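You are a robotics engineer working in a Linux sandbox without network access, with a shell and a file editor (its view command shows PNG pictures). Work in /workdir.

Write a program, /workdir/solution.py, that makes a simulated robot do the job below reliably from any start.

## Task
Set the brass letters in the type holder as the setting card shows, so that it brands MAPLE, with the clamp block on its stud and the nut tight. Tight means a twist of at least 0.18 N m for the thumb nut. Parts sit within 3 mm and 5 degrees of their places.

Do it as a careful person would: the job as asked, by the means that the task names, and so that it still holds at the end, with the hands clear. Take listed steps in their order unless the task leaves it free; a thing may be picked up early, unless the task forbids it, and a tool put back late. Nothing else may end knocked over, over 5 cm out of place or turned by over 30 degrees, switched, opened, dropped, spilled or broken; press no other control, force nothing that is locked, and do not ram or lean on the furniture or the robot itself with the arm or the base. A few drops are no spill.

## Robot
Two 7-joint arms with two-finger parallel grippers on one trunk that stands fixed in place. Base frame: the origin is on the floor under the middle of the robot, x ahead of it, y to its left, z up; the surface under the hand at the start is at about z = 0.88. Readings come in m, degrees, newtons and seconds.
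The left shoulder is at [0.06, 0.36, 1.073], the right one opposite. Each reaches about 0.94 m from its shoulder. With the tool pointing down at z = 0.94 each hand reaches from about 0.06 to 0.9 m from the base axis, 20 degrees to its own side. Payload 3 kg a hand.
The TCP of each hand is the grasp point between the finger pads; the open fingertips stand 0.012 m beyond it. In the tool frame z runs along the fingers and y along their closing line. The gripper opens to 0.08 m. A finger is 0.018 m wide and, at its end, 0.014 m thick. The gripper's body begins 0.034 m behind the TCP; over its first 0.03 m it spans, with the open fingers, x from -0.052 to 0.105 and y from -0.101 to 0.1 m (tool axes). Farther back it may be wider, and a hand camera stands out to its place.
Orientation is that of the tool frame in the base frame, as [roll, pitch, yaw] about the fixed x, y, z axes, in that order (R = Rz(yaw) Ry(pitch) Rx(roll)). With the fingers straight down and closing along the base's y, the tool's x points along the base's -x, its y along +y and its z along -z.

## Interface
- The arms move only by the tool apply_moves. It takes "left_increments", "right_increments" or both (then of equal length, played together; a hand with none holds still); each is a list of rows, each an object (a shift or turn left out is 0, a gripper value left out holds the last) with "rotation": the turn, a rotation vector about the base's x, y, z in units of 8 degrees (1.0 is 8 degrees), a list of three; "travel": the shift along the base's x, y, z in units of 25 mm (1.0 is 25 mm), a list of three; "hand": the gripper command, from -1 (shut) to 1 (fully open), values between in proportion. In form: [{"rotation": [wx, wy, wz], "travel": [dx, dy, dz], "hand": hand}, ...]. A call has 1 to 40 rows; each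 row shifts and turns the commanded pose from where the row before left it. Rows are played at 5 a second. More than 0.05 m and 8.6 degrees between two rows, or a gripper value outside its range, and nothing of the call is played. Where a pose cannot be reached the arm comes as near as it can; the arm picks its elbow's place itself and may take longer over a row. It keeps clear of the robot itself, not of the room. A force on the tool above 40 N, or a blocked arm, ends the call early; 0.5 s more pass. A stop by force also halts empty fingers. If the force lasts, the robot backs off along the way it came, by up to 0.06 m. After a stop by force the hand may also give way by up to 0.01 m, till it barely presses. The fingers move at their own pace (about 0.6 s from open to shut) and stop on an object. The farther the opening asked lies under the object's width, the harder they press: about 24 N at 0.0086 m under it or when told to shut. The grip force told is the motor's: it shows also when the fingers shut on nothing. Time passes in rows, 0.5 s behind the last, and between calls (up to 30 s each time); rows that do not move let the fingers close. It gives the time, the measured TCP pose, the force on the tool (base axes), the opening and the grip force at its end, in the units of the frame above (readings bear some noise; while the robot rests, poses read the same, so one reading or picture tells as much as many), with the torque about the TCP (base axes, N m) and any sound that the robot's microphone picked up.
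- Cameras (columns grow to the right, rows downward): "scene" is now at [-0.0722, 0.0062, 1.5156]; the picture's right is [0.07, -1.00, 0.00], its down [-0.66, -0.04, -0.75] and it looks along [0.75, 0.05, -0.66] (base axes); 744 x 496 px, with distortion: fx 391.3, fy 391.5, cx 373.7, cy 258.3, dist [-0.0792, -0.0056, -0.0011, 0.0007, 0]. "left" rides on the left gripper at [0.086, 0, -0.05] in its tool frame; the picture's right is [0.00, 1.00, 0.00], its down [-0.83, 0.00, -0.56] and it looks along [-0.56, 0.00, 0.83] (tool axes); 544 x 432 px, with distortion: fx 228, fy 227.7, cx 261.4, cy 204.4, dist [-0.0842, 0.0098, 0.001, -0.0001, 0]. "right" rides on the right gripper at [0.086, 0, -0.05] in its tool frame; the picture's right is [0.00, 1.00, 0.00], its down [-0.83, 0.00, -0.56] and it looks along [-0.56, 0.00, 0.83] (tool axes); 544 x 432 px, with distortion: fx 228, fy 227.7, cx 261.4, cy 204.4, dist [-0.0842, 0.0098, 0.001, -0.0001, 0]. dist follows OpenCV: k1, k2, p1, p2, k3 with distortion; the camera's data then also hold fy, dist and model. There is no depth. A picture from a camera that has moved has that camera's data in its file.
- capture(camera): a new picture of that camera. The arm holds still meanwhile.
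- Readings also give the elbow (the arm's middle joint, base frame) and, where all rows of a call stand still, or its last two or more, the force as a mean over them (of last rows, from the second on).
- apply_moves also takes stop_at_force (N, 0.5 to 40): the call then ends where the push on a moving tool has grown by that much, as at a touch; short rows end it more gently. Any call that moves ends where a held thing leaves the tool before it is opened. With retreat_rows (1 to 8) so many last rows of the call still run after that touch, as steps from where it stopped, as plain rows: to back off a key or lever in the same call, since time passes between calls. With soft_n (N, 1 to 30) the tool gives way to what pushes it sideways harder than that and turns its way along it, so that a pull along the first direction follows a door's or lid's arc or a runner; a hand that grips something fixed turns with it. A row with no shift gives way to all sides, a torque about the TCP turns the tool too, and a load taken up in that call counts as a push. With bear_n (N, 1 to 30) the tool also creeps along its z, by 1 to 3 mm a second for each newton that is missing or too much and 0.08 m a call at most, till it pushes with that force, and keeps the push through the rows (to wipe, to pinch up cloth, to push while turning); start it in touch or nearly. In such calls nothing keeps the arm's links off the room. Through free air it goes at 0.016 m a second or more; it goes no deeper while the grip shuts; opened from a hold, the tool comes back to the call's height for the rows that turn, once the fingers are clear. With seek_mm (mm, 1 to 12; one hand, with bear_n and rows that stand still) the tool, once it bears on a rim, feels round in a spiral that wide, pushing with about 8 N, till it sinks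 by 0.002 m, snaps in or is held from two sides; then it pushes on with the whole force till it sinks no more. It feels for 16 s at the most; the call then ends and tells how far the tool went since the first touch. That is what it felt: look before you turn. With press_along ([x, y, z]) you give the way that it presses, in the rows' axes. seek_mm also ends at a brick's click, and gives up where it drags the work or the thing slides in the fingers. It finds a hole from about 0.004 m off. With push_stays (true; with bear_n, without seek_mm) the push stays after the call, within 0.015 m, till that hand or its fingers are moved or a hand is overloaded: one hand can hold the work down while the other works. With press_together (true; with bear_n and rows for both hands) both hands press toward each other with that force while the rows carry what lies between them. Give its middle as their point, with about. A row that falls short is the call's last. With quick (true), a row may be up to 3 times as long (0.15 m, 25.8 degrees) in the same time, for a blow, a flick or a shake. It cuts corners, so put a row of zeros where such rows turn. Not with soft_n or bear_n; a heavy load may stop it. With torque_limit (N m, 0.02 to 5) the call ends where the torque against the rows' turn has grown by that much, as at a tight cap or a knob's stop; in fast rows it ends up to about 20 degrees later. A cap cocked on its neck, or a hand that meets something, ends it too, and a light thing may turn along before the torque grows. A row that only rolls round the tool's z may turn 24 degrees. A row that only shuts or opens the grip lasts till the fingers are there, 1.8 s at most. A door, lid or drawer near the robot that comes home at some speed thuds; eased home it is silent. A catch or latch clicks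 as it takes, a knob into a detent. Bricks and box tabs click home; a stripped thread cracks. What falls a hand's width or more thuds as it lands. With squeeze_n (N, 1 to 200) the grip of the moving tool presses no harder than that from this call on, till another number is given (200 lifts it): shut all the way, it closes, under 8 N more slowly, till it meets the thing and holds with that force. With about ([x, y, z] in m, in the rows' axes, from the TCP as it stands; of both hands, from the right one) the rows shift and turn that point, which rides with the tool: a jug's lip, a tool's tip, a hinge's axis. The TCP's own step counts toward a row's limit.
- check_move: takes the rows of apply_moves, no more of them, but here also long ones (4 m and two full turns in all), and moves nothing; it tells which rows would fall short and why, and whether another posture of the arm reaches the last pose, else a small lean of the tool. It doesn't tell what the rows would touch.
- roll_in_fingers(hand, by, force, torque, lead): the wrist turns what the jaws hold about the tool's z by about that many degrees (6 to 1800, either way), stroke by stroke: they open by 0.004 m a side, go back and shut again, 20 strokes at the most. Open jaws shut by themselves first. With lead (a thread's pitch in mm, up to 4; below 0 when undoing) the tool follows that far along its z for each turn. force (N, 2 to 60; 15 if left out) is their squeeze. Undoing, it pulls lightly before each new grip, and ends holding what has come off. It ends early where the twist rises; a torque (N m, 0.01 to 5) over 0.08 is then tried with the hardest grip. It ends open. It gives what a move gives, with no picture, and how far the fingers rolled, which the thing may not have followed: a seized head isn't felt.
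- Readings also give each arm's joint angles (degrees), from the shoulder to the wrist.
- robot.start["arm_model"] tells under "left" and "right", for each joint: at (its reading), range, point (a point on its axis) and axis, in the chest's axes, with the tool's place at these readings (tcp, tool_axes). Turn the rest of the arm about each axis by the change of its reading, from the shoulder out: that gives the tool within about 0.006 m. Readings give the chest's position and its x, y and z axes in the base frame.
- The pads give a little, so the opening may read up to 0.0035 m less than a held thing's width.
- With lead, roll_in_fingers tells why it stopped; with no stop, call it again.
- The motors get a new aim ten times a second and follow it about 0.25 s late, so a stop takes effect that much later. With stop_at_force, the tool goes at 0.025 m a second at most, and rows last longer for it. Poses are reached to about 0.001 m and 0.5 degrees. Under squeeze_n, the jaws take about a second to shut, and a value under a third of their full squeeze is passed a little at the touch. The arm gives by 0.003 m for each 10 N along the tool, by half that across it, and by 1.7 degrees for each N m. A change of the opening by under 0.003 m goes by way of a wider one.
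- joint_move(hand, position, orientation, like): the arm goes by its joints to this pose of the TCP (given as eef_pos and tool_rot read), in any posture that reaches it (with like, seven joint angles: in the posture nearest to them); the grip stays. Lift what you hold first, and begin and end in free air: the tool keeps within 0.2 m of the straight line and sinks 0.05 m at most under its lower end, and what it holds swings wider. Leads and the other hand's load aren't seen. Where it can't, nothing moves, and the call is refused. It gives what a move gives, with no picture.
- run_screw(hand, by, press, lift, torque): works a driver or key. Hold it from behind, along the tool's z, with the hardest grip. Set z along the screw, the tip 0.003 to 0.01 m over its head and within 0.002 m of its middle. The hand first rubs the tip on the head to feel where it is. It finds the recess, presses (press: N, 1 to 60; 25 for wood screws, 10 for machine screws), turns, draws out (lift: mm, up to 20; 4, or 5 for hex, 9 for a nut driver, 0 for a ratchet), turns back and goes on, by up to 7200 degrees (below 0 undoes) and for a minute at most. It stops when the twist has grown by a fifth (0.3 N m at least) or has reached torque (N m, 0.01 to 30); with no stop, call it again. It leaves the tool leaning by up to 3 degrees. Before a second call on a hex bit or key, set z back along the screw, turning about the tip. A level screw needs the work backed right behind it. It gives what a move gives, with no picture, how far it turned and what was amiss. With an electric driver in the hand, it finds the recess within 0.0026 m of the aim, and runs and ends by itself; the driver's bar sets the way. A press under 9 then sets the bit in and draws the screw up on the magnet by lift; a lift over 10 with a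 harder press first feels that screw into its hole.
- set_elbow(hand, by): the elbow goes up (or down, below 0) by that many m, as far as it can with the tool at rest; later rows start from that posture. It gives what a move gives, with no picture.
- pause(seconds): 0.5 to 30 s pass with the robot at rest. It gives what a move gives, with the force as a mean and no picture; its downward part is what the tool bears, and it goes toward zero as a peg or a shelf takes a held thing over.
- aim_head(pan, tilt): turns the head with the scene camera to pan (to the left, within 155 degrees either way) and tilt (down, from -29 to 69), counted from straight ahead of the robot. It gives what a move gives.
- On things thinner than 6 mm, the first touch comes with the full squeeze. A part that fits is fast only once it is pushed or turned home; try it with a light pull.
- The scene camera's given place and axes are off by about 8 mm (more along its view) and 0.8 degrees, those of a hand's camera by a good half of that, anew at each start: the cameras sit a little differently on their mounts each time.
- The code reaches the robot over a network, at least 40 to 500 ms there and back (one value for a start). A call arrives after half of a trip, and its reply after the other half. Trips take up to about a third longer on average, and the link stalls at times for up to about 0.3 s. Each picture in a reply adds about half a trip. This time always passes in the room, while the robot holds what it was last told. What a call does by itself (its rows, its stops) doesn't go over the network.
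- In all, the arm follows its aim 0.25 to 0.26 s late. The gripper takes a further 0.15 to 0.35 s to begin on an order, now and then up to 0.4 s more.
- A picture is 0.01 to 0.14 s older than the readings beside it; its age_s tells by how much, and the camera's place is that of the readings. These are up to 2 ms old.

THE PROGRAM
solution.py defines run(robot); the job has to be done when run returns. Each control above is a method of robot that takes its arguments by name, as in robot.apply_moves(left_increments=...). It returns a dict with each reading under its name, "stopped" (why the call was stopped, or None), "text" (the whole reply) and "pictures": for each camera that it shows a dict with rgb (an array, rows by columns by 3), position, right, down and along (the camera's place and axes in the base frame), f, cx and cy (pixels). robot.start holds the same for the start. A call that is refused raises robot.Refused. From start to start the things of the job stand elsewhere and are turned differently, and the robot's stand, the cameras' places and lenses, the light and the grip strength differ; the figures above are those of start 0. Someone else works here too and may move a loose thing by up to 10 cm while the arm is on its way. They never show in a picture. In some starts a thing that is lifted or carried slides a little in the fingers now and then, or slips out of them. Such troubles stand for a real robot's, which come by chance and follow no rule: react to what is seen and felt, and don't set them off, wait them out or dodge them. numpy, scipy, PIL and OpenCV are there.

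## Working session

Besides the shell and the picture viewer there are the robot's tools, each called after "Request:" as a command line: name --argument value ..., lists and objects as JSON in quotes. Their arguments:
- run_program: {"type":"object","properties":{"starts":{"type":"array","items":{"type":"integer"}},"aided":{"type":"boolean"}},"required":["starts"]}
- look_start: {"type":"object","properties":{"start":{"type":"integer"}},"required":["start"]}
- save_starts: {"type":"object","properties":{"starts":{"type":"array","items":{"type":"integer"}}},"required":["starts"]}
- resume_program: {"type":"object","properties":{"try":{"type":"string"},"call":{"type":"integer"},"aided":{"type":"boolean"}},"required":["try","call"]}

Start 0 reads:
clock: 0.0
left_eef_pos: [0.5487, 0.2968, 1.2279]
left_tool_rot: [-180.0, 0.0, -180.0]
left_contact_force: [-0.2, 0.3, 0.1]
left_moment: [0.04, -0.01, 0.0]
left_gripper_width: 0.0797
left_grasp_force: 0.0
left_joint angles: [2.6, -12.3, 4.2, 109.2, 0.9, 83.1, 6.6]
left_elbow: [0.0727, 0.3558, 1.3959]
right_eef_pos: [0.6426, -0.152, 1.1735]
right_tool_rot: [180.0, 0.0, 180.0]
right_contact_force: [-0.4, 0.0, -0.5]
right_moment: [-0.03, -0.01, -0.01]
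right_gripper_width: 0.0801
right_grasp_force: 0.0
right_joint angles: [15.6, 10.4, 4.5, 90.0, -0.8, 79.6, 20.2]
right_elbow: [0.1898, -0.3197, 1.3686]
chest position: [0.0, -0.0, 1.0731]
chest axes: [[1.0, -0.0002, 0.0], [0.0002, 1.0, 0.0], [0.0, 0.0, 1.0]]
head pan, tilt: [3.8, 41.2]
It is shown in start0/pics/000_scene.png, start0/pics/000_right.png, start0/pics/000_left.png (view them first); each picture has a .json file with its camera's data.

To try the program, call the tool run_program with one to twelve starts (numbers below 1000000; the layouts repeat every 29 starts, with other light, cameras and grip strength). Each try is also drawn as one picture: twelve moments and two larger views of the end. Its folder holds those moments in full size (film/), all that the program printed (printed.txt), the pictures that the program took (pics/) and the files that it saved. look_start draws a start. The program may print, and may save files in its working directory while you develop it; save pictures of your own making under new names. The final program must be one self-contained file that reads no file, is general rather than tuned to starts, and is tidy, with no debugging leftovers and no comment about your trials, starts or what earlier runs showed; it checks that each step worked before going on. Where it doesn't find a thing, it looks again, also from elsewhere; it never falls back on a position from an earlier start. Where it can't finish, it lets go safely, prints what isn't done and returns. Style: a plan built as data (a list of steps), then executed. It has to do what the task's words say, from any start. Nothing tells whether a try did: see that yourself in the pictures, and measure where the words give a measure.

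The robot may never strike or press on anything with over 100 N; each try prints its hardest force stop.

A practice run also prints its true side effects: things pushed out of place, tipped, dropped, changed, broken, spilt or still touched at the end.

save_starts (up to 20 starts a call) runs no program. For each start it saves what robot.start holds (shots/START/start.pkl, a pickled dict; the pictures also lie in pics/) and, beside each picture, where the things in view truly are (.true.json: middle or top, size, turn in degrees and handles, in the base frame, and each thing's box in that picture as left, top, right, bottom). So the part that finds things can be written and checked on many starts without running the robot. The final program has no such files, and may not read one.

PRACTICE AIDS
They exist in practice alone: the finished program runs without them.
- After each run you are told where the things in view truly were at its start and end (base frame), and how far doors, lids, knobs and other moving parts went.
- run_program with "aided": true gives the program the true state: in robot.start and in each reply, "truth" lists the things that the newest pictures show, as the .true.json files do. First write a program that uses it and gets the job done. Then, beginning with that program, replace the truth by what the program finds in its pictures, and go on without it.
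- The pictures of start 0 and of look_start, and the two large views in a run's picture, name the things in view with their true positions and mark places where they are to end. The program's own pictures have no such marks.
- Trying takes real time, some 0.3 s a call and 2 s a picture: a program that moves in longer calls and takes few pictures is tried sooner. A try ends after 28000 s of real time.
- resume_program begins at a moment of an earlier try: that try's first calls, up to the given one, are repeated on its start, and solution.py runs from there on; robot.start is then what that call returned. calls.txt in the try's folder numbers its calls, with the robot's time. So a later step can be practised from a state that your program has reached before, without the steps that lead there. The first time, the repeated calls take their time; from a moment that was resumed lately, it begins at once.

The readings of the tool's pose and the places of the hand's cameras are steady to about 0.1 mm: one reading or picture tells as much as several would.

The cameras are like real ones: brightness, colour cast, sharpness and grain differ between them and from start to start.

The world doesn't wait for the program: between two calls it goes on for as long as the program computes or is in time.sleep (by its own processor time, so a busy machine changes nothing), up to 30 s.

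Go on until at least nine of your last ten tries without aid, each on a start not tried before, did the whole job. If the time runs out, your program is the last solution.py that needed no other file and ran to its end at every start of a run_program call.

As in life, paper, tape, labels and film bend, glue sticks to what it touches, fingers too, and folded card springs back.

```bash
cd /workdir; ls -laR . | head -50; cat start0/pics/*.json; nproc; python3 -V
```

```text
.:
total 16
drwxr-xr-x  4 agent agent 4096 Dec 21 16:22 .
drwxr-xr-x 22 root  root  4096 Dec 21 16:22 ..
drwxr-xr-x  2 agent agent 4096 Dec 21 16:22 pics
drwxr-xr-x  3 agent agent 4096 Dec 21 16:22 start0

./pics:
total 8
drwxr-xr-x 2 agent agent 4096 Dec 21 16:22 .
drwxr-xr-x 4 agent agent 4096 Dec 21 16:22 ..

./start0:
total 12
drwxr-xr-x 3 agent agent 4096 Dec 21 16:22 .
drwxr-xr-x 4 agent agent 4096 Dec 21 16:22 ..
drwxr-xr-x 2 agent agent 4096 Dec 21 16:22 pics

./start0/pics:
total 1200
drwxr-xr-x 2 agent agent   4096 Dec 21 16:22 .
drwxr-xr-x 3 agent agent   4096 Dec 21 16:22 ..
-rw-r--r-- 1 agent agent    273 Jan  1  1970 000_left.json
-rw-r--r-- 1 agent agent 322994 Jan  1  1970 000_left.png
-rw-r--r-- 1 agent agent    274 Jan  1  1970 000_right.json
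-rw-r--r-- 1 agent agent 336927 Jan  1  1970 000_right.png
-rw-r--r-- 1 agent agent    279 Jan  1  1970 000_scene.json
-rw-r--r-- 1 agent agent 542182 Jan  1  1970 000_scene.png
{"position": [0.463, 0.2961, 1.2788], "right": [0.0033, 1.0, 0.0006], "down": [0.8268, -0.0031, 0.5625], "along": [0.5625, -0.0014, -0.8268], "f": 228.0, "cx": 261.4, "cy": 204.4, "fy": 227.7, "dist": [-0.0842, 0.0098, 0.001, -0.0001, 0], "model": "radial", "age_s": 0.103}{"position": [0.5552, -0.1512, 1.2239], "right": [0.003, 1.0, 0.0005], "down": [0.8266, -0.0028, 0.5629], "along": [0.5629, -0.0013, -0.8266], "f": 228.0, "cx": 261.4, "cy": 204.4, "fy": 227.7, "dist": [-0.0842, 0.0098, 0.001, -0.0001, 0], "model": "radial", "age_s": 0.076}{"position": [-0.0722, 0.0062, 1.5156], "right": [0.0666, -0.9978, 0.0], "down": [-0.6573, -0.0439, -0.7523], "along": [0.7506, 0.0501, -0.6588], "f": 391.3, "cx": 373.7, "cy": 258.3, "fy": 391.5, "dist": [-0.0792, -0.0056, -0.0011, 0.0007, 0], "model": "radial", "age_s": 0.077}2
Python 3.13.15
```

View /workdir/start0/pics/000_scene.png

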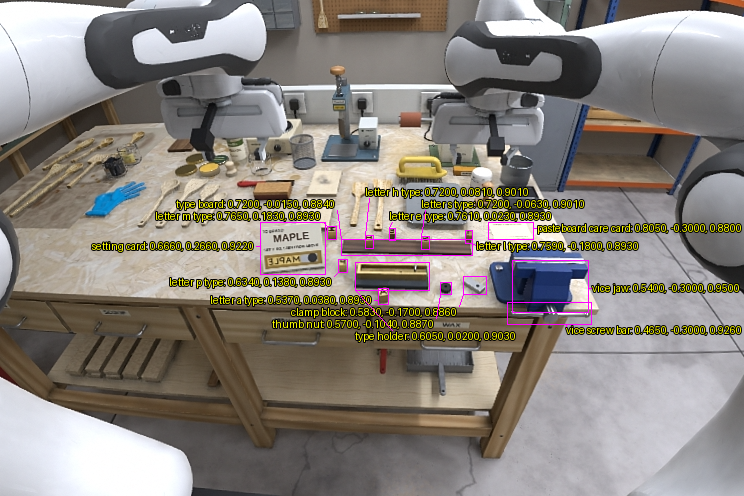

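View /workdir/start0/pics/000_right.png

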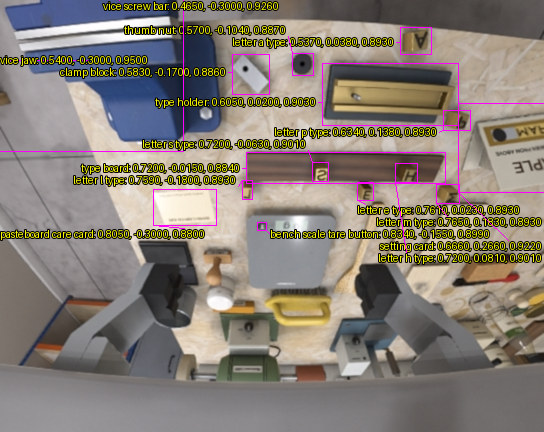

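View /workdir/start0/pics/000_left.png

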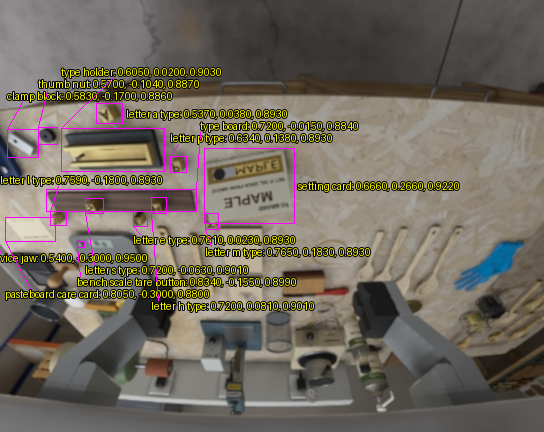

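Request:
save_starts --starts '[0,1,2,3,4,5,6,7,8,9,10,11,12,13,14,15,16,17,18,19]'

```text
shots/0: start.pkl, pics/000_scene.true.json, pics/000_right.true.json, pics/000_left.true.json
shots/1: start.pkl, pics/000_scene.true.json, pics/000_right.true.json, pics/000_left.true.json
shots/2: start.pkl, pics/000_scene.true.json, pics/000_right.true.json, pics/000_left.true.json
shots/3: start.pkl, pics/000_scene.true.json, pics/000_right.true.json, pics/000_left.true.json
shots/4: start.pkl, pics/000_scene.true.json, pics/000_right.true.json, pics/000_left.true.json
shots/5: start.pkl, pics/000_scene.true.json, pics/000_right.true.json, pics/000_left.true.json
shots/6: start.pkl, pics/000_scene.true.json, pics/000_right.true.json, pics/000_left.true.json
shots/7: start.pkl, pics/000_scene.true.json, pics/000_right.true.json, pics/000_left.true.json
shots/8: start.pkl, pics/000_scene.true.json, pics/000_right.true.json, pics/000_left.true.json
shots/9: start.pkl, pics/000_scene.true.json, pics/000_right.true.json, pics/000_left.true.json
shots/10: start.pkl, pics/000_scene.true.json, pics/000_right.true.json, pics/000_left.true.json
shots/11: start.pkl, pics/000_scene.true.json, pics/000_right.true.json, pics/000_left.true.json
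shots/12: start.pkl, pics/000_scene.true.json, pics/000_right.true.json, pics/000_left.true.json
shots/13: start.pkl, pics/000_scene.true.json, pics/000_right.true.json, pics/000_left.true.json
shots/14: start.pkl, pics/000_scene.true.json, pics/000_right.true.json, pics/000_left.true.json
shots/15: start.pkl, pics/000_scene.true.json, pics/000_right.true.json, pics/000_left.true.json
shots/16: start.pkl, pics/000_scene.true.json, pics/000_right.true.json, pics/000_left.true.json
shots/17: start.pkl, pics/000_scene.true.json, pics/000_right.true.json, pics/000_left.true.json
shots/18: start.pkl, pics/000_scene.true.json, pics/000_right.true.json, pics/000_left.true.json
shots/19: start.pkl, pics/000_scene.true.json, pics/000_right.true.json, pics/000_left.true.json
```

Request:
look_start --start 1

```text
clock: 0.0
left_eef_pos: [0.6166, 0.1691, 1.196]
left_tool_rot: [-180.0, 0.0, 180.0]
left_contact_force: [1.0, 0.5, -0.1]
left_moment: [0.0, -0.02, 0.02]
left_gripper_width: 0.0801
left_grasp_force: 0.1
left_joint angles: [13.7, 4.7, 5.5, 94.2, -0.5, 81.0, 19.2]
left_elbow: [0.1623, 0.3263, 1.3786]
right_eef_pos: [0.4283, -0.3247, 1.1848]
right_tool_rot: [180.0, 0.0, 180.0]
right_contact_force: [0.1, 0.4, -1.4]
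right_moment: [-0.02, -0.01, -0.01]
right_gripper_width: 0.08
right_grasp_force: 0.1
right_joint angles: [-0.3, -34.5, 4.5, 134.8, 2.6, 79.7, 2.9]
right_elbow: [-0.0482, -0.3522, 1.3816]
chest position: [0.0, 0.0001, 1.0729]
chest axes: [[1.0, 0.0, 0.0], [0.0, 1.0, 0.0], [0.0, 0.0, 1.0]]
head pan, tilt: [-8.3, 42.0]
pictures: runs/002_start1/pics/000_scene.png, runs/002_start1/pics/000_right.png, runs/002_start1/pics/000_left.png
```

```bash
cd /workdir; cat shots/0/pics/000_scene.true.json; echo; python3 -c "
import pickle
d=pickle.load(open('shots/0/start.pkl','rb'))
for k,v in d.items():
    if k=='pictures':
        for c,p in v.items(): print(c,{a:(b.shape if hasattr(b,'shape') and a=='rgb' else b) for a,b in p.items()})
    else: print(k,':',v)
"; pip list 2>/dev/null; which gcc g++ cc; fc-list | head -30; free -g
```

```text
{"time_s": 0.0, "things": [{"name": "letter e type", "centre": [0.761, 0.023, 0.893], "size": [0.016, 0.022, 0.027], "yaw": -90.0, "tilt": 0, "foot_top_z": [0.88, 0.907], "box": [389, 228, 395, 240]}, {"name": "letter l type", "centre": [0.759, -0.18, 0.893], "size": [0.015, 0.022, 0.027], "yaw": 84.0, "tilt": 0, "foot_top_z": [0.88, 0.907], "box": [465, 230, 472, 243]}, {"name": "letter p type", "centre": [0.634, 0.138, 0.893], "size": [0.017, 0.022, 0.027], "yaw": -88.0, "tilt": 0, "foot_top_z": [0.88, 0.907], "box": [338, 259, 347, 272]}, {"name": "letter a type", "centre": [0.537, 0.038, 0.893], "size": [0.02, 0.022, 0.027], "yaw": -76.0, "tilt": 0, "foot_top_z": [0.88, 0.907], "box": [378, 288, 388, 304]}, {"name": "letter m type", "centre": [0.765, 0.183, 0.893], "size": [0.023, 0.022, 0.027], "yaw": -175.0, "tilt": 0, "foot_top_z": [0.88, 0.907], "box": [327, 226, 336, 239]}, {"name": "clamp block", "centre": [0.583, -0.17, 0.886], "size":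 [0.047, 0.022, 0.012], "yaw": -134.0, "tilt": 0, "foot_top_z": [0.88, 0.892], "box": [463, 276, 486, 294]}, {"name": "thumb nut", "centre": [0.57, -0.104, 0.887], "size": [0.026, 0.026, 0.014], "yaw": 133.0, "tilt": 0, "foot_top_z": [0.88, 0.894], "box": [440, 282, 451, 294]}, {"name": "vice jaw", "centre": [0.54, -0.3, 0.95], "moves": "slides", "axis": [-1.0, 0.0, 0.0], "now": 0.0, "shut_open": [0.0, 0.08], "box": [512, 260, 588, 312]}, {"name": "letter s type", "centre": [0.72, -0.063, 0.901], "size": [0.018, 0.022, 0.027], "yaw": -88.0, "tilt": 0, "foot_top_z": [0.888, 0.915], "box": [421, 236, 429, 249]}, {"name": "type board", "centre": [0.72, -0.015, 0.884], "size": [0.33, 0.05, 0.008], "yaw": -90.0, "tilt": 0, "foot_top_z": [0.88, 0.888], "box": [341, 239, 472, 255]}, {"name": "type holder", "centre": [0.605, 0.02, 0.903], "size": [0.17, 0.072, 0.046], "yaw": -90.0, "tilt": 0, "foot_top_z": [0.88, 0.926], "box": [355, 262, 429, 290]}, {"name": "bench scale tare button", "centre": [0.834, -0.155, 0.899], "handles": [[0.834, -0.155, 0.901]], "moves": "slides", "axis": [0.0, 0.0, -1.0], "now": -0.0, "shut_open": [0.0, 0.002]}, {"name": "vice screw bar", "centre": [0.465, -0.3, 0.926], "handles": [[0.463, -0.3, 0.926]], "moves": "turns", "axis": [-1.0, 0.0, 0.0], "pivot": [0.481, -0.3, 0.926], "now": 0.0, "shut_open": [0.0, 200.0], "box": [507, 302, 591, 324]}, {"name": "setting card", "centre": [0.666, 0.266, 0.922], "size": [0.15, 0.087, 0.084], "yaw": -79.0, "tilt": 0, "foot_top_z": [0.88, 0.964], "box": [260, 222, 325, 274]}, {"name": "pasteboard care card", "centre": [0.805, -0.3, 0.88], "size": [0.105, 0.074, 0.001], "yaw": -86.0, "tilt": 0, "foot_top_z": [0.88, 0.881], "box": [488, 222, 533, 239]}, {"name": "letter h type", "centre": [0.72, 0.081, 0.901], "size":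 [0.019, 0.022, 0.027], "yaw": -92.0, "tilt": 0, "foot_top_z": [0.888, 0.915], "box": [365, 235, 373, 248]}]}
stopped : None
text : clock: 0.0
left_eef_pos: [0.5487, 0.2968, 1.2279]
left_tool_rot: [-180.0, 0.0, -180.0]
left_contact_force: [-0.2, 0.3, 0.1]
left_moment: [0.04, -0.01, 0.0]
left_gripper_width: 0.0797
left_grasp_force: 0.0
left_joint angles: [2.6, -12.3, 4.2, 109.2, 0.9, 83.1, 6.6]
left_elbow: [0.0727, 0.3558, 1.3959]
right_eef_pos: [0.6426, -0.152, 1.1735]
right_tool_rot: [180.0, 0.0, 180.0]
right_contact_force: [-0.4, 0.0, -0.5]
right_moment: [-0.03, -0.01, -0.01]
right_gripper_width: 0.0801
right_grasp_force: 0.0
right_joint angles: [15.6, 10.4, 4.5, 90.0, -0.8, 79.6, 20.2]
right_elbow: [0.1898, -0.3197, 1.3686]
chest position: [0.0, -0.0, 1.0731]
chest axes: [[1.0, -0.0002, 0.0], [0.0002, 1.0, 0.0], [0.0, 0.0, 1.0]]
head pan, tilt: [3.8, 41.2]
clock : 0.0
left_eef_pos : [0.5487, 0.2968, 1.2279]
left_tool_rot : [-180.0, 0.0, -180.0]
left_contact_force : [-0.2, 0.3, 0.1]
left_moment : [0.04, -0.01, 0.0]
left_gripper_width : 0.0797
left_grasp_force : 0.0
left_joint angles : [2.6, -12.3, 4.2, 109.2, 0.9, 83.1, 6.6]
left_elbow : [0.0727, 0.3558, 1.3959]
right_eef_pos : [0.6426, -0.152, 1.1735]
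right_tool_rot : [180.0, 0.0, 180.0]
right_contact_force : [-0.4, 0.0, -0.5]
right_moment : [-0.03, -0.01, -0.01]
right_gripper_width : 0.0801
right_grasp_force : 0.0
right_joint angles : [15.6, 10.4, 4.5, 90.0, -0.8, 79.6, 20.2]
right_elbow : [0.1898, -0.3197, 1.3686]
chest position : [0.0, -0.0, 1.0731]
chest axes : [[1.0, -0.0002, 0.0], [0.0002, 1.0, 0.0], [0.0, 0.0, 1.0]]
head pan, tilt : [3.8, 41.2]
scene {'position': array([-0.0722,  0.0062,  1.5156]), 'right': array([ 0.0666, -0.9978,  0.    ]), 'down': array([-0.6573, -0.0439, -0.7523]), 'along': array([ 0.7506,  0.0501, -0.6588]), 'f': 391.3, 'cx': 373.7, 'cy': 258.3, 'fy': 391.5, 'dist': array([-0.0792, -0.0056, -0.0011,  0.0007,  0.    ]), 'model': 'radial', 'age_s': 0.077, 'rgb': (496, 744, 3)}
right {'position': array([ 0.5552, -0.1512,  1.2239]), 'right': array([3.e-03, 1.e+00, 5.e-04]), 'down': array([ 0.8266, -0.0028,  0.5629]), 'along': array([ 0.5629, -0.0013, -0.8266]), 'f': 228.0, 'cx': 261.4, 'cy': 204.4, 'fy': 227.7, 'dist': array([-0.0842,  0.0098,  0.001 , -0.0001,  0.    ]), 'model': 'radial', 'age_s': 0.076, 'rgb': (432, 544, 3)}
left {'position': array([0.463 , 0.2961, 1.2788]), 'right': array([3.3e-03, 1.0e+00, 6.0e-04]), 'down': array([ 0.8268, -0.0031,  0.5625]), 'along': array([ 0.5625, -0.0014, -0.8268]), 'f': 228.0, 'cx': 261.4, 'cy': 204.4, 'fy': 227.7, 'dist': array([-0.0842,  0.0098,  0.001 , -0.0001,  0.    ]), 'model': 'radial', 'age_s': 0.103, 'rgb': (432, 544, 3)}
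arm_model : {'left': {'at': [2.63, -12.29, 4.19, 109.15, 0.9, 83.11, 6.6], 'range': [[-164.0, 164.0], [-99.0, 99.0], [-164.0, 164.0], [6.0, 174.0], [-164.0, 164.0], [-33.0, 179.0], [-209.0, 119.0]], 'point': [[0.06, 0.36, 0.0], [0.06, 0.36, 0.0], [-0.0072, 0.3631, 0.3088], [0.0729, 0.3534, 0.3263], [0.4612, 0.3071, 0.362], [0.4612, 0.3071, 0.362], [0.5486, 0.2969, 0.255]], 'axis': [[0.0, 0.0, -1.0], [0.0459, 0.9989, 0.0], [0.2126, -0.0098, -0.9771], [0.117, 0.993, 0.0155], [-0.9862, 0.1143, 0.1201], [0.1152, 0.9933, -0.0001], [0.0001, 0.0, 1.0]], 'slides': [False, False, False, False, False, False, False], 'tcp': [0.5486, 0.2969, 0.155], 'tool_axes': [[-1.0, 0.0002, 0.0001], [0.0002, 1.0, 0.0], [-0.0001, 0.0, -1.0]]}, 'right': {'at': [15.64, 10.41, 4.47, 90.03, -0.82, 79.59, 20.2], 'range': [[-164.0, 164.0], [-99.0, 99.0], [-164.0, 164.0], [6.0, 174.0], [-164.0, 164.0], [-33.0, 179.0], [-209.0, 119.0]], 'point': [[0.06, -0.36, 0.0], [0.06, -0.36, 0.0], [0.115, -0.3446, 0.3108], [0.1912, -0.3166, 0.2959], [0.56, -0.1822, 0.3077], [0.56, -0.1822, 0.3077], [0.6426, -0.1519, 0.2007]], 'axis': [[0.0, 0.0, 1.0], [-0.2695, 0.963, 0.0], [0.1741, 0.0487, 0.9835], [-0.3426, 0.9394, 0.0141], [0.9231, 0.3394, -0.1807], [-0.3451, 0.9386, 0.0], [-0.0001, 0.0, -1.0]], 'slides': [False, False, False, False, False, False, False], 'tcp': [0.6426, -0.1519, 0.1007], 'tool_axes': [[-1.0, 0.0003, 0.0001], [0.0003, 1.0, 0.0], [-0.0001, 0.0, -1.0]]}}
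               total        used        free      shared  buff/cache   available
Mem:               3           0           3           0           0           3
Swap:              0           0           0which: no gcc in (/usr/local/sbin:/usr/local/bin:/usr/sbin:/usr/bin:/sbin:/bin)
which: no g++ in (/usr/local/sbin:/usr/local/bin:/usr/sbin:/usr/bin:/sbin:/bin)
which: no cc in (/usr/local/sbin:/usr/local/bin:/usr/sbin:/usr/bin:/sbin:/bin)
bash: fc-list: command not found
```

View /workdir/runs/002_start1/pics/000_scene.png

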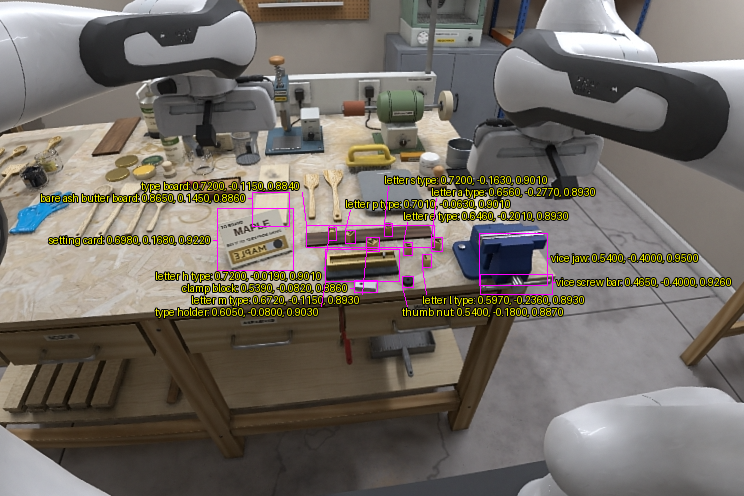

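View /workdir/runs/002_start1/pics/000_left.png

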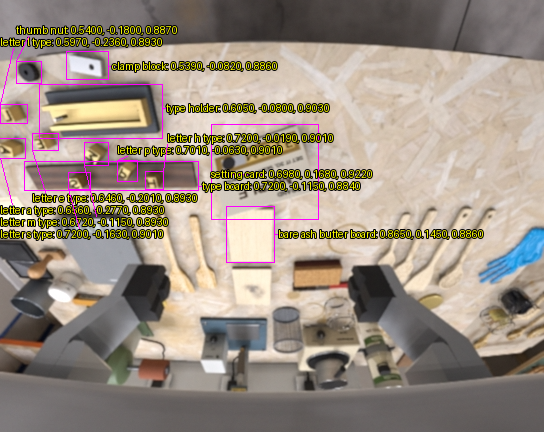

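```bash
cd /workdir; cat > summ.py <<'E'
import json,glob,pickle,sys
for s in range(29):
    T={}
    for f in glob.glob(f'shots/{s}/pics/*.true.json'):
        for t in json.load(open(f))['things']: T[t['name']]=t
    if not T: continue
    d=pickle.load(open(f'shots/{s}/start.pkl','rb'))
    print('---',s,'L',d['left_eef_pos'],'R',d['right_eef_pos'],d['head pan, tilt'], d['chest position'])
    for n in sorted(T):
        t=T[n]
        if any(k in n for k in['letter','clamp','nut','type','setting','vice jaw']):
            print('  ',n.ljust(16),t['centre'],t.get('size'),t.get('yaw'),t.get('tilt'))
    print('   other:',[n for n in T if not any(k in n for k in['letter','clamp','nut','type','setting','vice'])])
E
python3 summ.py; python3 -c "
import importlib
for m in ['numpy','scipy','cv2','PIL','torch','sklearn','matplotlib','numba','mujoco']:
    try: print(m, importlib.import_module(m).__version__)
    except Exception as e: print(m,'no')
"; find / -name "*.ttf" -o -name "*.otf" 2>/dev/null | head
```

```text
--- 0 L [0.5487, 0.2968, 1.2279] R [0.6426, -0.152, 1.1735] [3.8, 41.2] [0.0, -0.0, 1.0731]
   clamp block      [0.583, -0.17, 0.886] [0.047, 0.022, 0.012] -134.0 0
   letter a type    [0.537, 0.038, 0.893] [0.02, 0.022, 0.027] -76.0 0
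   letter e type    [0.761, 0.023, 0.893] [0.016, 0.022, 0.027] -90.0 0
   letter h type    [0.72, 0.081, 0.901] [0.019, 0.022, 0.027] -92.0 0
   letter l type    [0.759, -0.18, 0.893] [0.015, 0.022, 0.027] 84.0 0
   letter m type    [0.765, 0.183, 0.893] [0.023, 0.022, 0.027] -175.0 0
   letter p type    [0.634, 0.138, 0.893] [0.017, 0.022, 0.027] -88.0 0
   letter s type    [0.72, -0.063, 0.901] [0.018, 0.022, 0.027] -88.0 0
   setting card     [0.666, 0.266, 0.922] [0.15, 0.087, 0.084] -79.0 0
   thumb nut        [0.57, -0.104, 0.887] [0.026, 0.026, 0.014] 133.0 0
   type board       [0.72, -0.015, 0.884] [0.33, 0.05, 0.008] -90.0 0
   type holder      [0.605, 0.02, 0.903] [0.17, 0.072, 0.046] -90.0 0
   vice jaw         [0.54, -0.3, 0.95] None None None
   other: ['bench scale tare button', 'pasteboard care card']
--- 1 L [0.6166, 0.1691, 1.196] R [0.4283, -0.3247, 1.1848] [-8.3, 42.0] [0.0, 0.0001, 1.0729]
   clamp block      [0.539, -0.082, 0.886] [0.047, 0.022, 0.012] 76.0 0
   letter a type    [0.656, -0.277, 0.893] [0.02, 0.022, 0.027] -26.0 0
   letter e type    [0.646, -0.201, 0.893] [0.016, 0.022, 0.027] 91.0 0
   letter h type    [0.72, -0.019, 0.901] [0.019, 0.022, 0.027] -92.0 0
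   letter l type    [0.597, -0.236, 0.893] [0.015, 0.022, 0.027] 90.0 0
   letter m type    [0.672, -0.115, 0.893] [0.023, 0.022, 0.027] -45.0 0
   letter p type    [0.701, -0.063, 0.901] [0.017, 0.022, 0.027] -130.0 0
   letter s type    [0.72, -0.163, 0.901] [0.018, 0.022, 0.027] -88.0 0
   setting card     [0.698, 0.168, 0.922] [0.15, 0.087, 0.084] -70.0 0
   thumb nut        [0.54, -0.18, 0.887] [0.026, 0.026, 0.014] -84.0 0
   type board       [0.72, -0.115, 0.884] [0.33, 0.05, 0.008] -90.0 0
   type holder      [0.605, -0.08, 0.903] [0.17, 0.072, 0.046] -90.0 0
   vice jaw         [0.54, -0.4, 0.95] None None None
   other: ['bare ash butter board']
--- 2 L [0.6167, 0.1088, 1.1606] R [0.5829, -0.3037, 1.1947] [-14.2, 43.5] [0.0001, -0.0, 1.073]
   clamp block      [0.54, -0.267, 0.886] [0.047, 0.022, 0.012] 137.0 0
   letter a type    [0.546, -0.204, 0.893] [0.02, 0.022, 0.027] 46.0 0
   letter e type    [0.723, -0.14, 0.891] [0.016, 0.022, 0.027] -100.0 90
   letter h type    [0.67, -0.019, 0.901] [0.019, 0.022, 0.027] -92.0 0
   letter l type    [0.485, -0.169, 0.893] [0.015, 0.022, 0.027] -138.0 0
   letter m type    [0.579, 0.035, 0.893] [0.023, 0.022, 0.027] -162.0 0
   letter p type    [0.619, -0.011, 0.893] [0.017, 0.022, 0.027] 25.0 0
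   letter s type    [0.67, -0.163, 0.901] [0.018, 0.022, 0.027] -88.0 0
   setting card     [0.602, 0.161, 0.922] [0.15, 0.087, 0.084] -89.0 0
   thumb nut        [0.599, -0.259, 0.887] [0.026, 0.026, 0.014] -141.0 0
   type board       [0.67, -0.115, 0.884] [0.33, 0.05, 0.008] -90.0 0
   type holder      [0.555, -0.08, 0.903] [0.17, 0.072, 0.046] -90.0 0
   vice jaw         [0.49, -0.4, 0.95] None None None
   other: ['bare ash butter board', 'bench scale tare button']
--- 3 L [0.6165, 0.2864, 1.2206] R [0.5077, -0.1742, 1.1629] [-2.6, 40.9] [0.0001, -0.0, 1.0731]
   clamp block      [0.558, -0.156, 0.886] [0.047, 0.022, 0.012] 96.0 0
   letter a type    [0.736, 0.028, 0.901] [0.02, 0.022, 0.027] -115.0 0
   letter e type    [0.67, 0.007, 0.893] [0.016, 0.022, 0.027] 141.0 0
   letter h type    [0.72, 0.081, 0.901] [0.019, 0.022, 0.027] -92.0 0
   letter l type    [0.768, -0.172, 0.893] [0.015, 0.022, 0.027] 47.0 0
   letter m type    [0.669, 0.136, 0.893] [0.023, 0.022, 0.027] 57.0 0
   letter p type    [0.601, 0.172, 0.893] [0.017, 0.022, 0.027] -137.0 0
   letter s type    [0.72, -0.063, 0.901] [0.018, 0.022, 0.027] -88.0 0
   setting card     [0.698, 0.245, 0.922] [0.15, 0.087, 0.084] -92.0 0
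   thumb nut        [0.642, -0.097, 0.887] [0.026, 0.026, 0.014] -1.0 0
   type board       [0.72, -0.015, 0.884] [0.33, 0.05, 0.008] -90.0 0
   type holder      [0.605, 0.02, 0.903] [0.17, 0.072, 0.046] -90.0 0
   vice jaw         [0.54, -0.3, 0.95] None None None
   other: ['bare ash butter board', 'bench scale tare button']
--- 4 L [0.4573, 0.254, 1.1529] R [0.5418, -0.2425, 1.1481] [0.3, 38.0] [0.0, 0.0003, 1.0729]
   clamp block      [0.673, -0.164, 0.886] [0.047, 0.022, 0.012] 178.0 0
   letter a type    [0.613, -0.108, 0.893] [0.02, 0.022, 0.027] 129.0 0
   letter e type    [0.825, -0.031, 0.891] [0.016, 0.022, 0.027] -93.0 90
   letter h type    [0.77, 0.081, 0.901] [0.019, 0.022, 0.027] -92.0 0
   letter l type    [0.811, 0.209, 0.893] [0.015, 0.022, 0.027] 95.0 0
   letter m type    [0.711, -0.044, 0.891] [0.023, 0.022, 0.027] 178.0 90
   letter p type    [0.82, 0.13, 0.893] [0.017, 0.022, 0.027] 62.0 0
   letter s type    [0.77, -0.063, 0.901] [0.018, 0.022, 0.027] -88.0 0
   setting card     [0.674, 0.245, 0.922] [0.15, 0.087, 0.084] -88.0 0
   thumb nut        [0.717, 0.018, 0.887] [0.026, 0.026, 0.014] 1.0 0
   type board       [0.77, -0.015, 0.884] [0.33, 0.05, 0.008] -90.0 0
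   type holder      [0.655, 0.02, 0.903] [0.17, 0.072, 0.046] -90.0 0
   vice jaw         [0.59, -0.3, 0.95] None None None
   other: ['pasteboard care card', 'bench scale tare button']
--- 5 L [0.6535, 0.2378, 1.1457] R [0.4805, -0.2394, 1.2002] [-2.7, 44.6] [0.0003, 0.0, 1.073]
   clamp block      [0.463, -0.147, 0.886] [0.047, 0.022, 0.012] -113.0 0
   letter a type    [0.634, -0.174, 0.901] [0.02, 0.022, 0.027] 89.0 0
   letter e type    [0.575, 0.015, 0.893] [0.016, 0.022, 0.027] -103.0 0
   letter h type    [0.62, 0.081, 0.901] [0.019, 0.022, 0.027] -92.0 0
   letter l type    [0.661, 0.049, 0.893] [0.015, 0.022, 0.027] -121.0 0
   letter m type    [0.634, -0.006, 0.901] [0.023, 0.022, 0.027] -144.0 0
   letter p type    [0.493, 0.137, 0.893] [0.017, 0.022, 0.027] 124.0 0
   setting card     [0.557, 0.262, 0.922] [0.15, 0.087, 0.084] -92.0 0
   thumb nut        [0.517, -0.165, 0.887] [0.026, 0.026, 0.014] 143.0 0
   type board       [0.62, -0.015, 0.884] [0.33, 0.05, 0.008] -90.0 0
   type holder      [0.505, 0.02, 0.903] [0.17, 0.072, 0.046] -90.0 0
   vice jaw         [0.44, -0.3, 0.95] None None None
   other: ['bare ash butter board', 'finished stirring paddle', 'finished pan turner']
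--- 6 L [0.6004, 0.1426, 1.1242] R [0.5614, -0.3498, 1.126] [-3.9, 42.6] [0.0002, -0.0, 1.073]
   clamp block      [0.528, -0.165, 0.886] [0.047, 0.022, 0.012] 157.0 0
   letter a type    [0.714, -0.156, 0.893] [0.02, 0.022, 0.027] -21.0 0
   letter e type    [0.622, -0.105, 0.893] [0.016, 0.022, 0.027] -36.0 0
   letter h type    [0.67, 0.031, 0.901] [0.019, 0.022, 0.027] -92.0 0
   letter l type    [0.675, -0.051, 0.901] [0.015, 0.022, 0.027] 69.0 0
   letter m type    [0.567, 0.13, 0.893] [0.023, 0.022, 0.027] 164.0 0
   letter p type    [0.484, -0.106, 0.893] [0.017, 0.022, 0.027] 152.0 0
   letter s type    [0.67, -0.113, 0.901] [0.018, 0.022, 0.027] -88.0 0
   setting card     [0.648, 0.227, 0.922] [0.15, 0.087, 0.084] -91.0 0
   thumb nut        [0.596, -0.201, 0.887] [0.026, 0.026, 0.014] -118.0 0
   type board       [0.67, -0.065, 0.884] [0.33, 0.05, 0.008] -90.0 0
   type holder      [0.555, -0.03, 0.903] [0.17, 0.072, 0.046] -90.0 0
   vice jaw         [0.489, -0.35, 0.95] None None None
   other: ['pasteboard care card', 'bare ash butter board']
--- 7 L [0.5407, 0.2341, 1.183] R [0.5076, -0.1973, 1.1872] [0.8, 44.9] [0.0, 0.0001, 1.0727]
   clamp block      [0.552, -0.169, 0.886] [0.047, 0.022, 0.012] -125.0 0
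   letter a type    [0.571, 0.012, 0.893] [0.02, 0.022, 0.027] 3.0 0
   letter e type    [0.459, -0.138, 0.893] [0.016, 0.022, 0.027] -50.0 0
   letter h type    [0.62, 0.081, 0.901] [0.019, 0.022, 0.027] -92.0 0
   letter l type    [0.67, 0.125, 0.893] [0.015, 0.022, 0.027] -150.0 0
   letter m type    [0.668, -0.063, 0.893] [0.023, 0.022, 0.027] -36.0 0
   letter p type    [0.501, 0.159, 0.893] [0.017, 0.022, 0.027] -57.0 0
   letter s type    [0.62, -0.063, 0.901] [0.018, 0.022, 0.027] -88.0 0
   setting card     [0.572, 0.277, 0.922] [0.15, 0.087, 0.084] -78.0 0
   thumb nut        [0.505, -0.101, 0.887] [0.026, 0.026, 0.014] 81.0 0
   type board       [0.62, -0.015, 0.884] [0.33, 0.05, 0.008] -90.0 0
   type holder      [0.505, 0.02, 0.903] [0.17, 0.072, 0.046] -90.0 0
   vice jaw         [0.44, -0.3, 0.95] None None None
   other: ['bench scale tare button', 'bare ash butter board']
--- 8 L [0.5117, 0.2052, 1.2212] R [0.5535, -0.2597, 1.1849] [-3.0, 37.9] [0.0, 0.0, 1.0731]
   clamp block      [0.705, -0.111, 0.886] [0.047, 0.022, 0.012] -156.0 0
   letter a type    [0.787, -0.022, 0.901] [0.02, 0.022, 0.027] -157.0 0
   letter e type    [0.765, 0.129, 0.901] [0.016, 0.022, 0.027] -109.0 0
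   letter h type    [0.776, 0.072, 0.901] [0.019, 0.022, 0.027] -93.0 0
   letter l type    [0.814, -0.115, 0.893] [0.015, 0.022, 0.027] -118.0 0
   letter m type    [0.719, -0.012, 0.893] [0.023, 0.022, 0.027] -110.0 0
   letter p type    [0.725, 0.069, 0.893] [0.017, 0.022, 0.027] -102.0 0
   letter s type    [0.773, -0.072, 0.901] [0.018, 0.022, 0.027] -89.0 0
   setting card     [0.663, 0.236, 0.922] [0.15, 0.087, 0.084] -93.0 0
   thumb nut        [0.628, -0.129, 0.887] [0.026, 0.026, 0.014] -6.0 0
   type board       [0.774, -0.024, 0.884] [0.33, 0.05, 0.008] -91.0 0
   type holder      [0.655, 0.02, 0.903] [0.17, 0.072, 0.046] -90.0 0
   vice jaw         [0.59, -0.3, 0.95] None None None
   other: ['pasteboard care card', 'bench scale tare button']
--- 9 L [0.5105, 0.2445, 1.1369] R [0.4987, -0.1809, 1.1841] [2.1, 44.8] [-0.0001, -0.0001, 1.073]
   clamp block      [0.471, -0.175, 0.886] [0.047, 0.022, 0.012] -108.0 0
   letter a type    [0.642, -0.017, 0.901] [0.02, 0.022, 0.027] -96.0 0
   letter e type    [0.662, 0.214, 0.893] [0.016, 0.022, 0.027] -146.0 0
   letter h type    [0.62, 0.081, 0.901] [0.019, 0.022, 0.027] -92.0 0
   letter l type    [0.666, 0.051, 0.887] [0.015, 0.022, 0.027] -168.0 90
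   letter m type    [0.565, 0.141, 0.893] [0.023, 0.022, 0.027] -155.0 0
   letter p type    [0.664, 0.14, 0.893] [0.017, 0.022, 0.027] 32.0 0
   letter s type    [0.62, -0.063, 0.901] [0.018, 0.022, 0.027] -88.0 0
   setting card     [0.507, 0.261, 0.922] [0.15, 0.087, 0.084] -107.0 0
   thumb nut        [0.544, -0.153, 0.887] [0.026, 0.026, 0.014] 90.0 0
   type board       [0.62, -0.015, 0.884] [0.33, 0.05, 0.008] -90.0 0
   type holder      [0.505, 0.02, 0.903] [0.17, 0.072, 0.046] -90.0 0
   vice jaw         [0.44, -0.3, 0.95] None None None
   other: ['bare ash butter board', 'bench scale tare button']
--- 10 L [0.5474, 0.2765, 1.1657] R [0.5394, -0.1653, 1.1424] [12.8, 47.7] [-0.0, -0.0001, 1.0729]
   clamp block      [0.49, -0.056, 0.886] [0.047, 0.022, 0.012] -74.0 0
   letter a type    [0.557, -0.078, 0.893] [0.02, 0.022, 0.027] -103.0 0
   letter e type    [0.437, -0.06, 0.893] [0.016, 0.022, 0.027] 141.0 0
   letter h type    [0.62, 0.181, 0.901] [0.019, 0.022, 0.027] -92.0 0
   letter l type    [0.666, 0.092, 0.893] [0.015, 0.022, 0.027] -110.0 0
   letter m type    [0.55, -0.025, 0.893] [0.023, 0.022, 0.027] -179.0 0
   letter p type    [0.503, 0.304, 0.893] [0.017, 0.022, 0.027] -80.0 0
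   letter s type    [0.62, 0.037, 0.901] [0.018, 0.022, 0.027] -88.0 0
   setting card     [0.604, 0.366, 0.922] [0.15, 0.087, 0.084] -72.0 0
   thumb nut        [0.466, 0.003, 0.887] [0.026, 0.026, 0.014] -26.0 0
   type board       [0.62, 0.085, 0.884] [0.33, 0.05, 0.008] -90.0 0
   type holder      [0.505, 0.12, 0.903] [0.17, 0.072, 0.046] -90.0 0
   vice jaw         [0.44, -0.2, 0.95] None None None
   other: ['pasteboard care card', 'bench scale tare button']
--- 11 L [0.474, 0.2044, 1.1862] R [0.5977, -0.3089, 1.209] [-8.7, 40.9] [-0.0002, -0.0001, 1.073]
   clamp block      [0.6, -0.103, 0.886] [0.047, 0.022, 0.012] -36.0 0
   letter a type    [0.573, -0.159, 0.893] [0.02, 0.022, 0.027] 76.0 0
   letter e type    [0.674, -0.023, 0.893] [0.016, 0.022, 0.027] -139.0 0
   letter h type    [0.72, 0.081, 0.901] [0.019, 0.022, 0.027] -92.0 0
   letter l type    [0.772, -0.011, 0.887] [0.015, 0.022, 0.027] 12.0 90
   letter m type    [0.766, 0.023, 0.893] [0.023, 0.022, 0.027] -159.0 0
   letter p type    [0.631, -0.155, 0.893] [0.017, 0.022, 0.027] -52.0 0
   letter s type    [0.72, -0.063, 0.901] [0.018, 0.022, 0.027] -88.0 0
   setting card     [0.626, 0.221, 0.922] [0.15, 0.087, 0.084] -97.0 0
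   thumb nut        [0.664, -0.1, 0.887] [0.026, 0.026, 0.014] -166.0 0
   type board       [0.72, -0.015, 0.884] [0.33, 0.05, 0.008] -90.0 0
   type holder      [0.605, 0.02, 0.903] [0.17, 0.072, 0.046] -90.0 0
   vice jaw         [0.54, -0.3, 0.95] None None None
   other: ['pasteboard care card', 'bench scale tare button']
--- 12 L [0.5197, 0.2509, 1.2064] R [0.5462, -0.1863, 1.2176] [-4.1, 46.6] [-0.0001, 0.0002, 1.0729]
   clamp block      [0.48, -0.158, 0.886] [0.047, 0.022, 0.012] 149.0 0
   letter a type    [0.447, -0.106, 0.893] [0.02, 0.022, 0.027] -111.0 0
   letter e type    [0.548, 0.137, 0.893] [0.016, 0.022, 0.027] 96.0 0
   letter h type    [0.62, 0.081, 0.901] [0.019, 0.022, 0.027] -92.0 0
   letter l type    [0.543, -0.168, 0.893] [0.015, 0.022, 0.027] -121.0 0
   letter m type    [0.493, -0.093, 0.893] [0.023, 0.022, 0.027] 12.0 0
   letter p type    [0.57, 0.082, 0.893] [0.017, 0.022, 0.027] 138.0 0
   letter s type    [0.62, -0.063, 0.901] [0.018, 0.022, 0.027] -88.0 0
   setting card     [0.562, 0.261, 0.922] [0.15, 0.087, 0.084] -58.0 0
   thumb nut        [0.437, -0.035, 0.887] [0.026, 0.026, 0.014] -158.0 0
   type board       [0.62, -0.015, 0.884] [0.33, 0.05, 0.008] -90.0 0
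   type holder      [0.505, 0.02, 0.903] [0.17, 0.072, 0.046] -90.0 0
   vice jaw         [0.44, -0.3, 0.95] None None None
   other: ['bench scale tare button', 'pasteboard care card']
--- 13 L [0.5033, 0.1129, 1.1403] R [0.4498, -0.2686, 1.1863] [-5.0, 41.1] [-0.0, 0.0001, 1.073]
   clamp block      [0.554, -0.203, 0.886] [0.047, 0.022, 0.012] 91.0 0
   letter a type    [0.683, -0.227, 0.893] [0.02, 0.022, 0.027] -89.0 0
   letter e type    [0.718, -0.01, 0.901] [0.016, 0.022, 0.027] -62.0 0
   letter h type    [0.72, 0.031, 0.901] [0.019, 0.022, 0.027] -92.0 0
   letter l type    [0.702, -0.078, 0.901] [0.015, 0.022, 0.027] -179.0 0
   letter m type    [0.67, -0.009, 0.893] [0.023, 0.022, 0.027] -89.0 0
   letter p type    [0.656, -0.152, 0.893] [0.017, 0.022, 0.027] -173.0 0
   letter s type    [0.72, -0.113, 0.901] [0.018, 0.022, 0.027] -88.0 0
   setting card     [0.628, 0.208, 0.922] [0.15, 0.087, 0.084] -81.0 0
   thumb nut        [0.599, -0.156, 0.887] [0.026, 0.026, 0.014] -79.0 0
   type board       [0.72, -0.065, 0.884] [0.33, 0.05, 0.008] -90.0 0
   type holder      [0.605, -0.03, 0.903] [0.17, 0.072, 0.046] -90.0 0
   vice jaw         [0.54, -0.35, 0.95] None None None
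   other: ['bare ash butter board']
--- 14 L [0.5018, 0.1181, 1.1334] R [0.5027, -0.2843, 1.1513] [-6.7, 46.9] [0.0, 0.0, 1.0729]
   clamp block      [0.433, -0.217, 0.886] [0.047, 0.022, 0.012] -154.0 0
   letter a type    [0.612, -0.034, 0.893] [0.02, 0.022, 0.027] 16.0 0
   letter e type    [0.486, -0.141, 0.893] [0.016, 0.022, 0.027] 1.0 0
   letter h type    [0.57, 0.031, 0.901] [0.019, 0.022, 0.027] -92.0 0
   letter l type    [0.389, -0.014, 0.893] [0.015, 0.022, 0.027] -155.0 0
   letter m type    [0.62, 0.113, 0.893] [0.023, 0.022, 0.027] 70.0 0
   letter p type    [0.619, -0.09, 0.893] [0.017, 0.022, 0.027] -83.0 0
   letter s type    [0.57, -0.113, 0.901] [0.018, 0.022, 0.027] -88.0 0
   setting card     [0.493, 0.221, 0.922] [0.15, 0.087, 0.084] -104.0 0
   thumb nut        [0.433, -0.16, 0.887] [0.026, 0.026, 0.014] 115.0 0
   type board       [0.57, -0.065, 0.884] [0.33, 0.05, 0.008] -90.0 0
   type holder      [0.455, -0.03, 0.903] [0.17, 0.072, 0.046] -90.0 0
   vice jaw         [0.389, -0.35, 0.95] None None None
   other: ['pasteboard care card', 'bench scale tare button']
--- 15 L [0.5546, 0.1382, 1.2012] R [0.4868, -0.2753, 1.181] [-9.4, 57.0] [0.0001, 0.0, 1.073]
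   clamp block      [0.477, -0.172, 0.886] [0.047, 0.022, 0.012] -119.0 0
   letter a type    [0.523, -0.093, 0.89] [0.02, 0.022, 0.027] 9.0 90
   letter e type    [0.619, 0.165, 0.893] [0.016, 0.022, 0.027] 96.0 0
   letter h type    [0.57, 0.081, 0.901] [0.019, 0.022, 0.027] -92.0 0
   letter l type    [0.618, 0.116, 0.893] [0.015, 0.022, 0.027] -97.0 0
   letter m type    [0.517, -0.057, 0.893] [0.023, 0.022, 0.027] 78.0 0
   letter p type    [0.528, -0.177, 0.893] [0.017, 0.022, 0.027] -39.0 0
   letter s type    [0.57, -0.063, 0.901] [0.018, 0.022, 0.027] -88.0 0
   setting card     [0.516, 0.261, 0.922] [0.15, 0.087, 0.084] -97.0 0
   thumb nut        [0.412, -0.13, 0.887] [0.026, 0.026, 0.014] 115.0 0
   type board       [0.57, -0.015, 0.884] [0.33, 0.05, 0.008] -90.0 0
   type holder      [0.455, 0.02, 0.903] [0.17, 0.072, 0.046] -90.0 0
   vice jaw         [0.39, -0.3, 0.95] None None None
   other: ['pasteboard care card', 'bench scale tare button']
--- 16 L [0.6202, 0.232, 1.1447] R [0.637, -0.2802, 1.155] [0.7, 43.9] [0.0, -0.0, 1.0729]
   clamp block      [0.494, -0.145, 0.886] [0.047, 0.022, 0.012] 179.0 0
   letter a type    [0.624, -0.105, 0.893] [0.02, 0.022, 0.027] 26.0 0
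   letter e type    [0.62, 0.081, 0.893] [0.016, 0.022, 0.027] -170.0 0
   letter h type    [0.682, 0.081, 0.901] [0.019, 0.022, 0.027] -94.0 0
   letter l type    [0.695, 0.125, 0.901] [0.015, 0.022, 0.027] 53.0 0
   letter m type    [0.544, 0.174, 0.893] [0.023, 0.022, 0.027] 151.0 0
   letter p type    [0.568, -0.113, 0.893] [0.017, 0.022, 0.027] 163.0 0
   letter s type    [0.676, -0.063, 0.901] [0.018, 0.022, 0.027] -90.0 0
   setting card     [0.653, 0.264, 0.922] [0.15, 0.087, 0.084] -97.0 0
   thumb nut        [0.598, -0.172, 0.887] [0.026, 0.026, 0.014] 95.0 0
   type holder      [0.555, 0.02, 0.903] [0.17, 0.072, 0.046] -90.0 0
   vice jaw         [0.49, -0.3, 0.95] None None None
   other: ['pasteboard care card', 'bench scale tare button', 'bare ash butter board']
--- 17 L [0.6507, 0.1589, 1.1396] R [0.5006, -0.4066, 1.1539] [-12.8, 41.9] [-0.0001, 0.0001, 1.0729]
   clamp block      [0.599, -0.206, 0.886] [0.047, 0.022, 0.012] -5.0 0
   letter a type    [0.575, 0.036, 0.893] [0.02, 0.022, 0.027] 128.0 0
   letter e type    [0.768, -0.109, 0.893] [0.016, 0.022, 0.027] -83.0 0
   letter h type    [0.72, -0.019, 0.901] [0.019, 0.022, 0.027] -92.0 0
   letter l type    [0.768, 0.028, 0.887] [0.015, 0.022, 0.027] 137.0 90
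   letter m type    [0.657, -0.194, 0.893] [0.023, 0.022, 0.027] 179.0 0
   letter p type    [0.762, -0.176, 0.893] [0.017, 0.022, 0.027] -173.0 0
   letter s type    [0.72, -0.163, 0.901] [0.018, 0.022, 0.027] -88.0 0
   setting card     [0.645, 0.148, 0.922] [0.15, 0.087, 0.084] -97.0 0
   thumb nut        [0.594, -0.254, 0.887] [0.026, 0.026, 0.014] 104.0 0
   type board       [0.72, -0.115, 0.884] [0.33, 0.05, 0.008] -90.0 0
   type holder      [0.605, -0.08, 0.903] [0.17, 0.072, 0.046] -90.0 0
   vice jaw         [0.54, -0.4, 0.95] None None None
   other: ['bare ash butter board', 'finished stirring paddle']
--- 18 L [0.3541, 0.4814, 1.1841] R [0.4819, 0.0559, 1.1837] [31.6, 41.5] [0.0001, 0.0002, 1.0731]
   clamp block      [0.55, 0.311, 0.886] [0.047, 0.022, 0.012] 157.0 0
   letter a type    [0.398, 0.531, 0.893] [0.02, 0.022, 0.027] -134.0 0
   letter e type    [0.574, 0.259, 0.893] [0.016, 0.022, 0.027] 109.0 0
   letter h type    [0.487, 0.531, 0.901] [0.019, 0.022, 0.027] -47.0 0
   letter l type    [0.488, 0.457, 0.893] [0.015, 0.022, 0.027] -39.0 0
   letter m type    [0.636, 0.313, 0.893] [0.023, 0.022, 0.027] 146.0 0
   letter p type    [0.469, 0.619, 0.893] [0.017, 0.022, 0.027] -115.0 0
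   letter s type    [0.589, 0.429, 0.901] [0.018, 0.022, 0.027] -43.0 0
   setting card     [0.314, 0.638, 0.922] [0.15, 0.087, 0.084] -48.0 0
   thumb nut        [0.577, 0.352, 0.887] [0.026, 0.026, 0.014] 44.0 0
   type board       [0.555, 0.463, 0.884] [0.33, 0.05, 0.008] -45.0 0
   type holder      [0.449, 0.407, 0.903] [0.17, 0.072, 0.046] -45.0 0
   vice jaw         [0.629, 0.134, 0.95] None None None
   other: ['bare ash butter board']
--- 19 L [0.5894, 0.3145, 1.1894] R [0.6258, -0.2006, 1.2027] [3.5, 45.7] [-0.0, -0.0001, 1.073]
   clamp block      [0.478, -0.061, 0.886] [0.047, 0.022, 0.012] -162.0 0
   letter a type    [0.439, 0.031, 0.893] [0.02, 0.022, 0.027] 53.0 0
   letter e type    [0.619, 0.076, 0.901] [0.016, 0.022, 0.027] 77.0 0
   letter h type    [0.629, 0.133, 0.901] [0.019, 0.022, 0.027] -92.0 0
   letter l type    [0.51, 0.244, 0.893] [0.015, 0.022, 0.027] -155.0 0
   letter m type    [0.664, 0.264, 0.893] [0.023, 0.022, 0.027] -87.0 0
   letter p type    [0.57, 0.08, 0.893] [0.017, 0.022, 0.027] 40.0 0
   letter s type    [0.629, -0.011, 0.901] [0.018, 0.022, 0.027] -88.0 0
   setting card     [0.532, 0.379, 0.922] [0.15, 0.087, 0.084] -71.0 0
   thumb nut        [0.527, 0.001, 0.887] [0.026, 0.026, 0.014] -153.0 0
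   type holder      [0.505, 0.12, 0.903] [0.17, 0.072, 0.046] -90.0 0
   vice jaw         [0.44, -0.2, 0.95] None None None
   other: ['pasteboard care card', 'bare ash butter board', 'bench scale tare button', 'rubber stamp']
numpy 2.3.5
scipy 1.16.1
cv2 4.12.0
PIL 12.3.0
torch no
sklearn no
matplotlib no
numba no
mujoco 3.10.0
```

```bash
cd /workdir; mkdir -p v; cat > crop.py <<'E'
import sys,cv2
f,x0,y0,x1,y1,k,out=sys.argv[1],*map(int,sys.argv[2:7]),sys.argv[7]
im=cv2.imread(f)[y0:y1,x0:x1]
cv2.imwrite(out,cv2.resize(im,None,fx=k,fy=k,interpolation=cv2.INTER_CUBIC))
E
ls shots/0/pics; python3 crop.py shots/0/pics/000_scene.png 245 205 505 320 5 v/a.png; python3 crop.py shots/0/pics/000_right.png 200 0 544 230 4 v/b.png; python3 crop.py shots/0/pics/000_left.png 0 80 320 260 4 v/c.png
```

```text
000_left.json
000_left.png
000_left.true.json
000_right.json
000_right.png
000_right.true.json
000_scene.json
000_scene.png
000_scene.true.json
```

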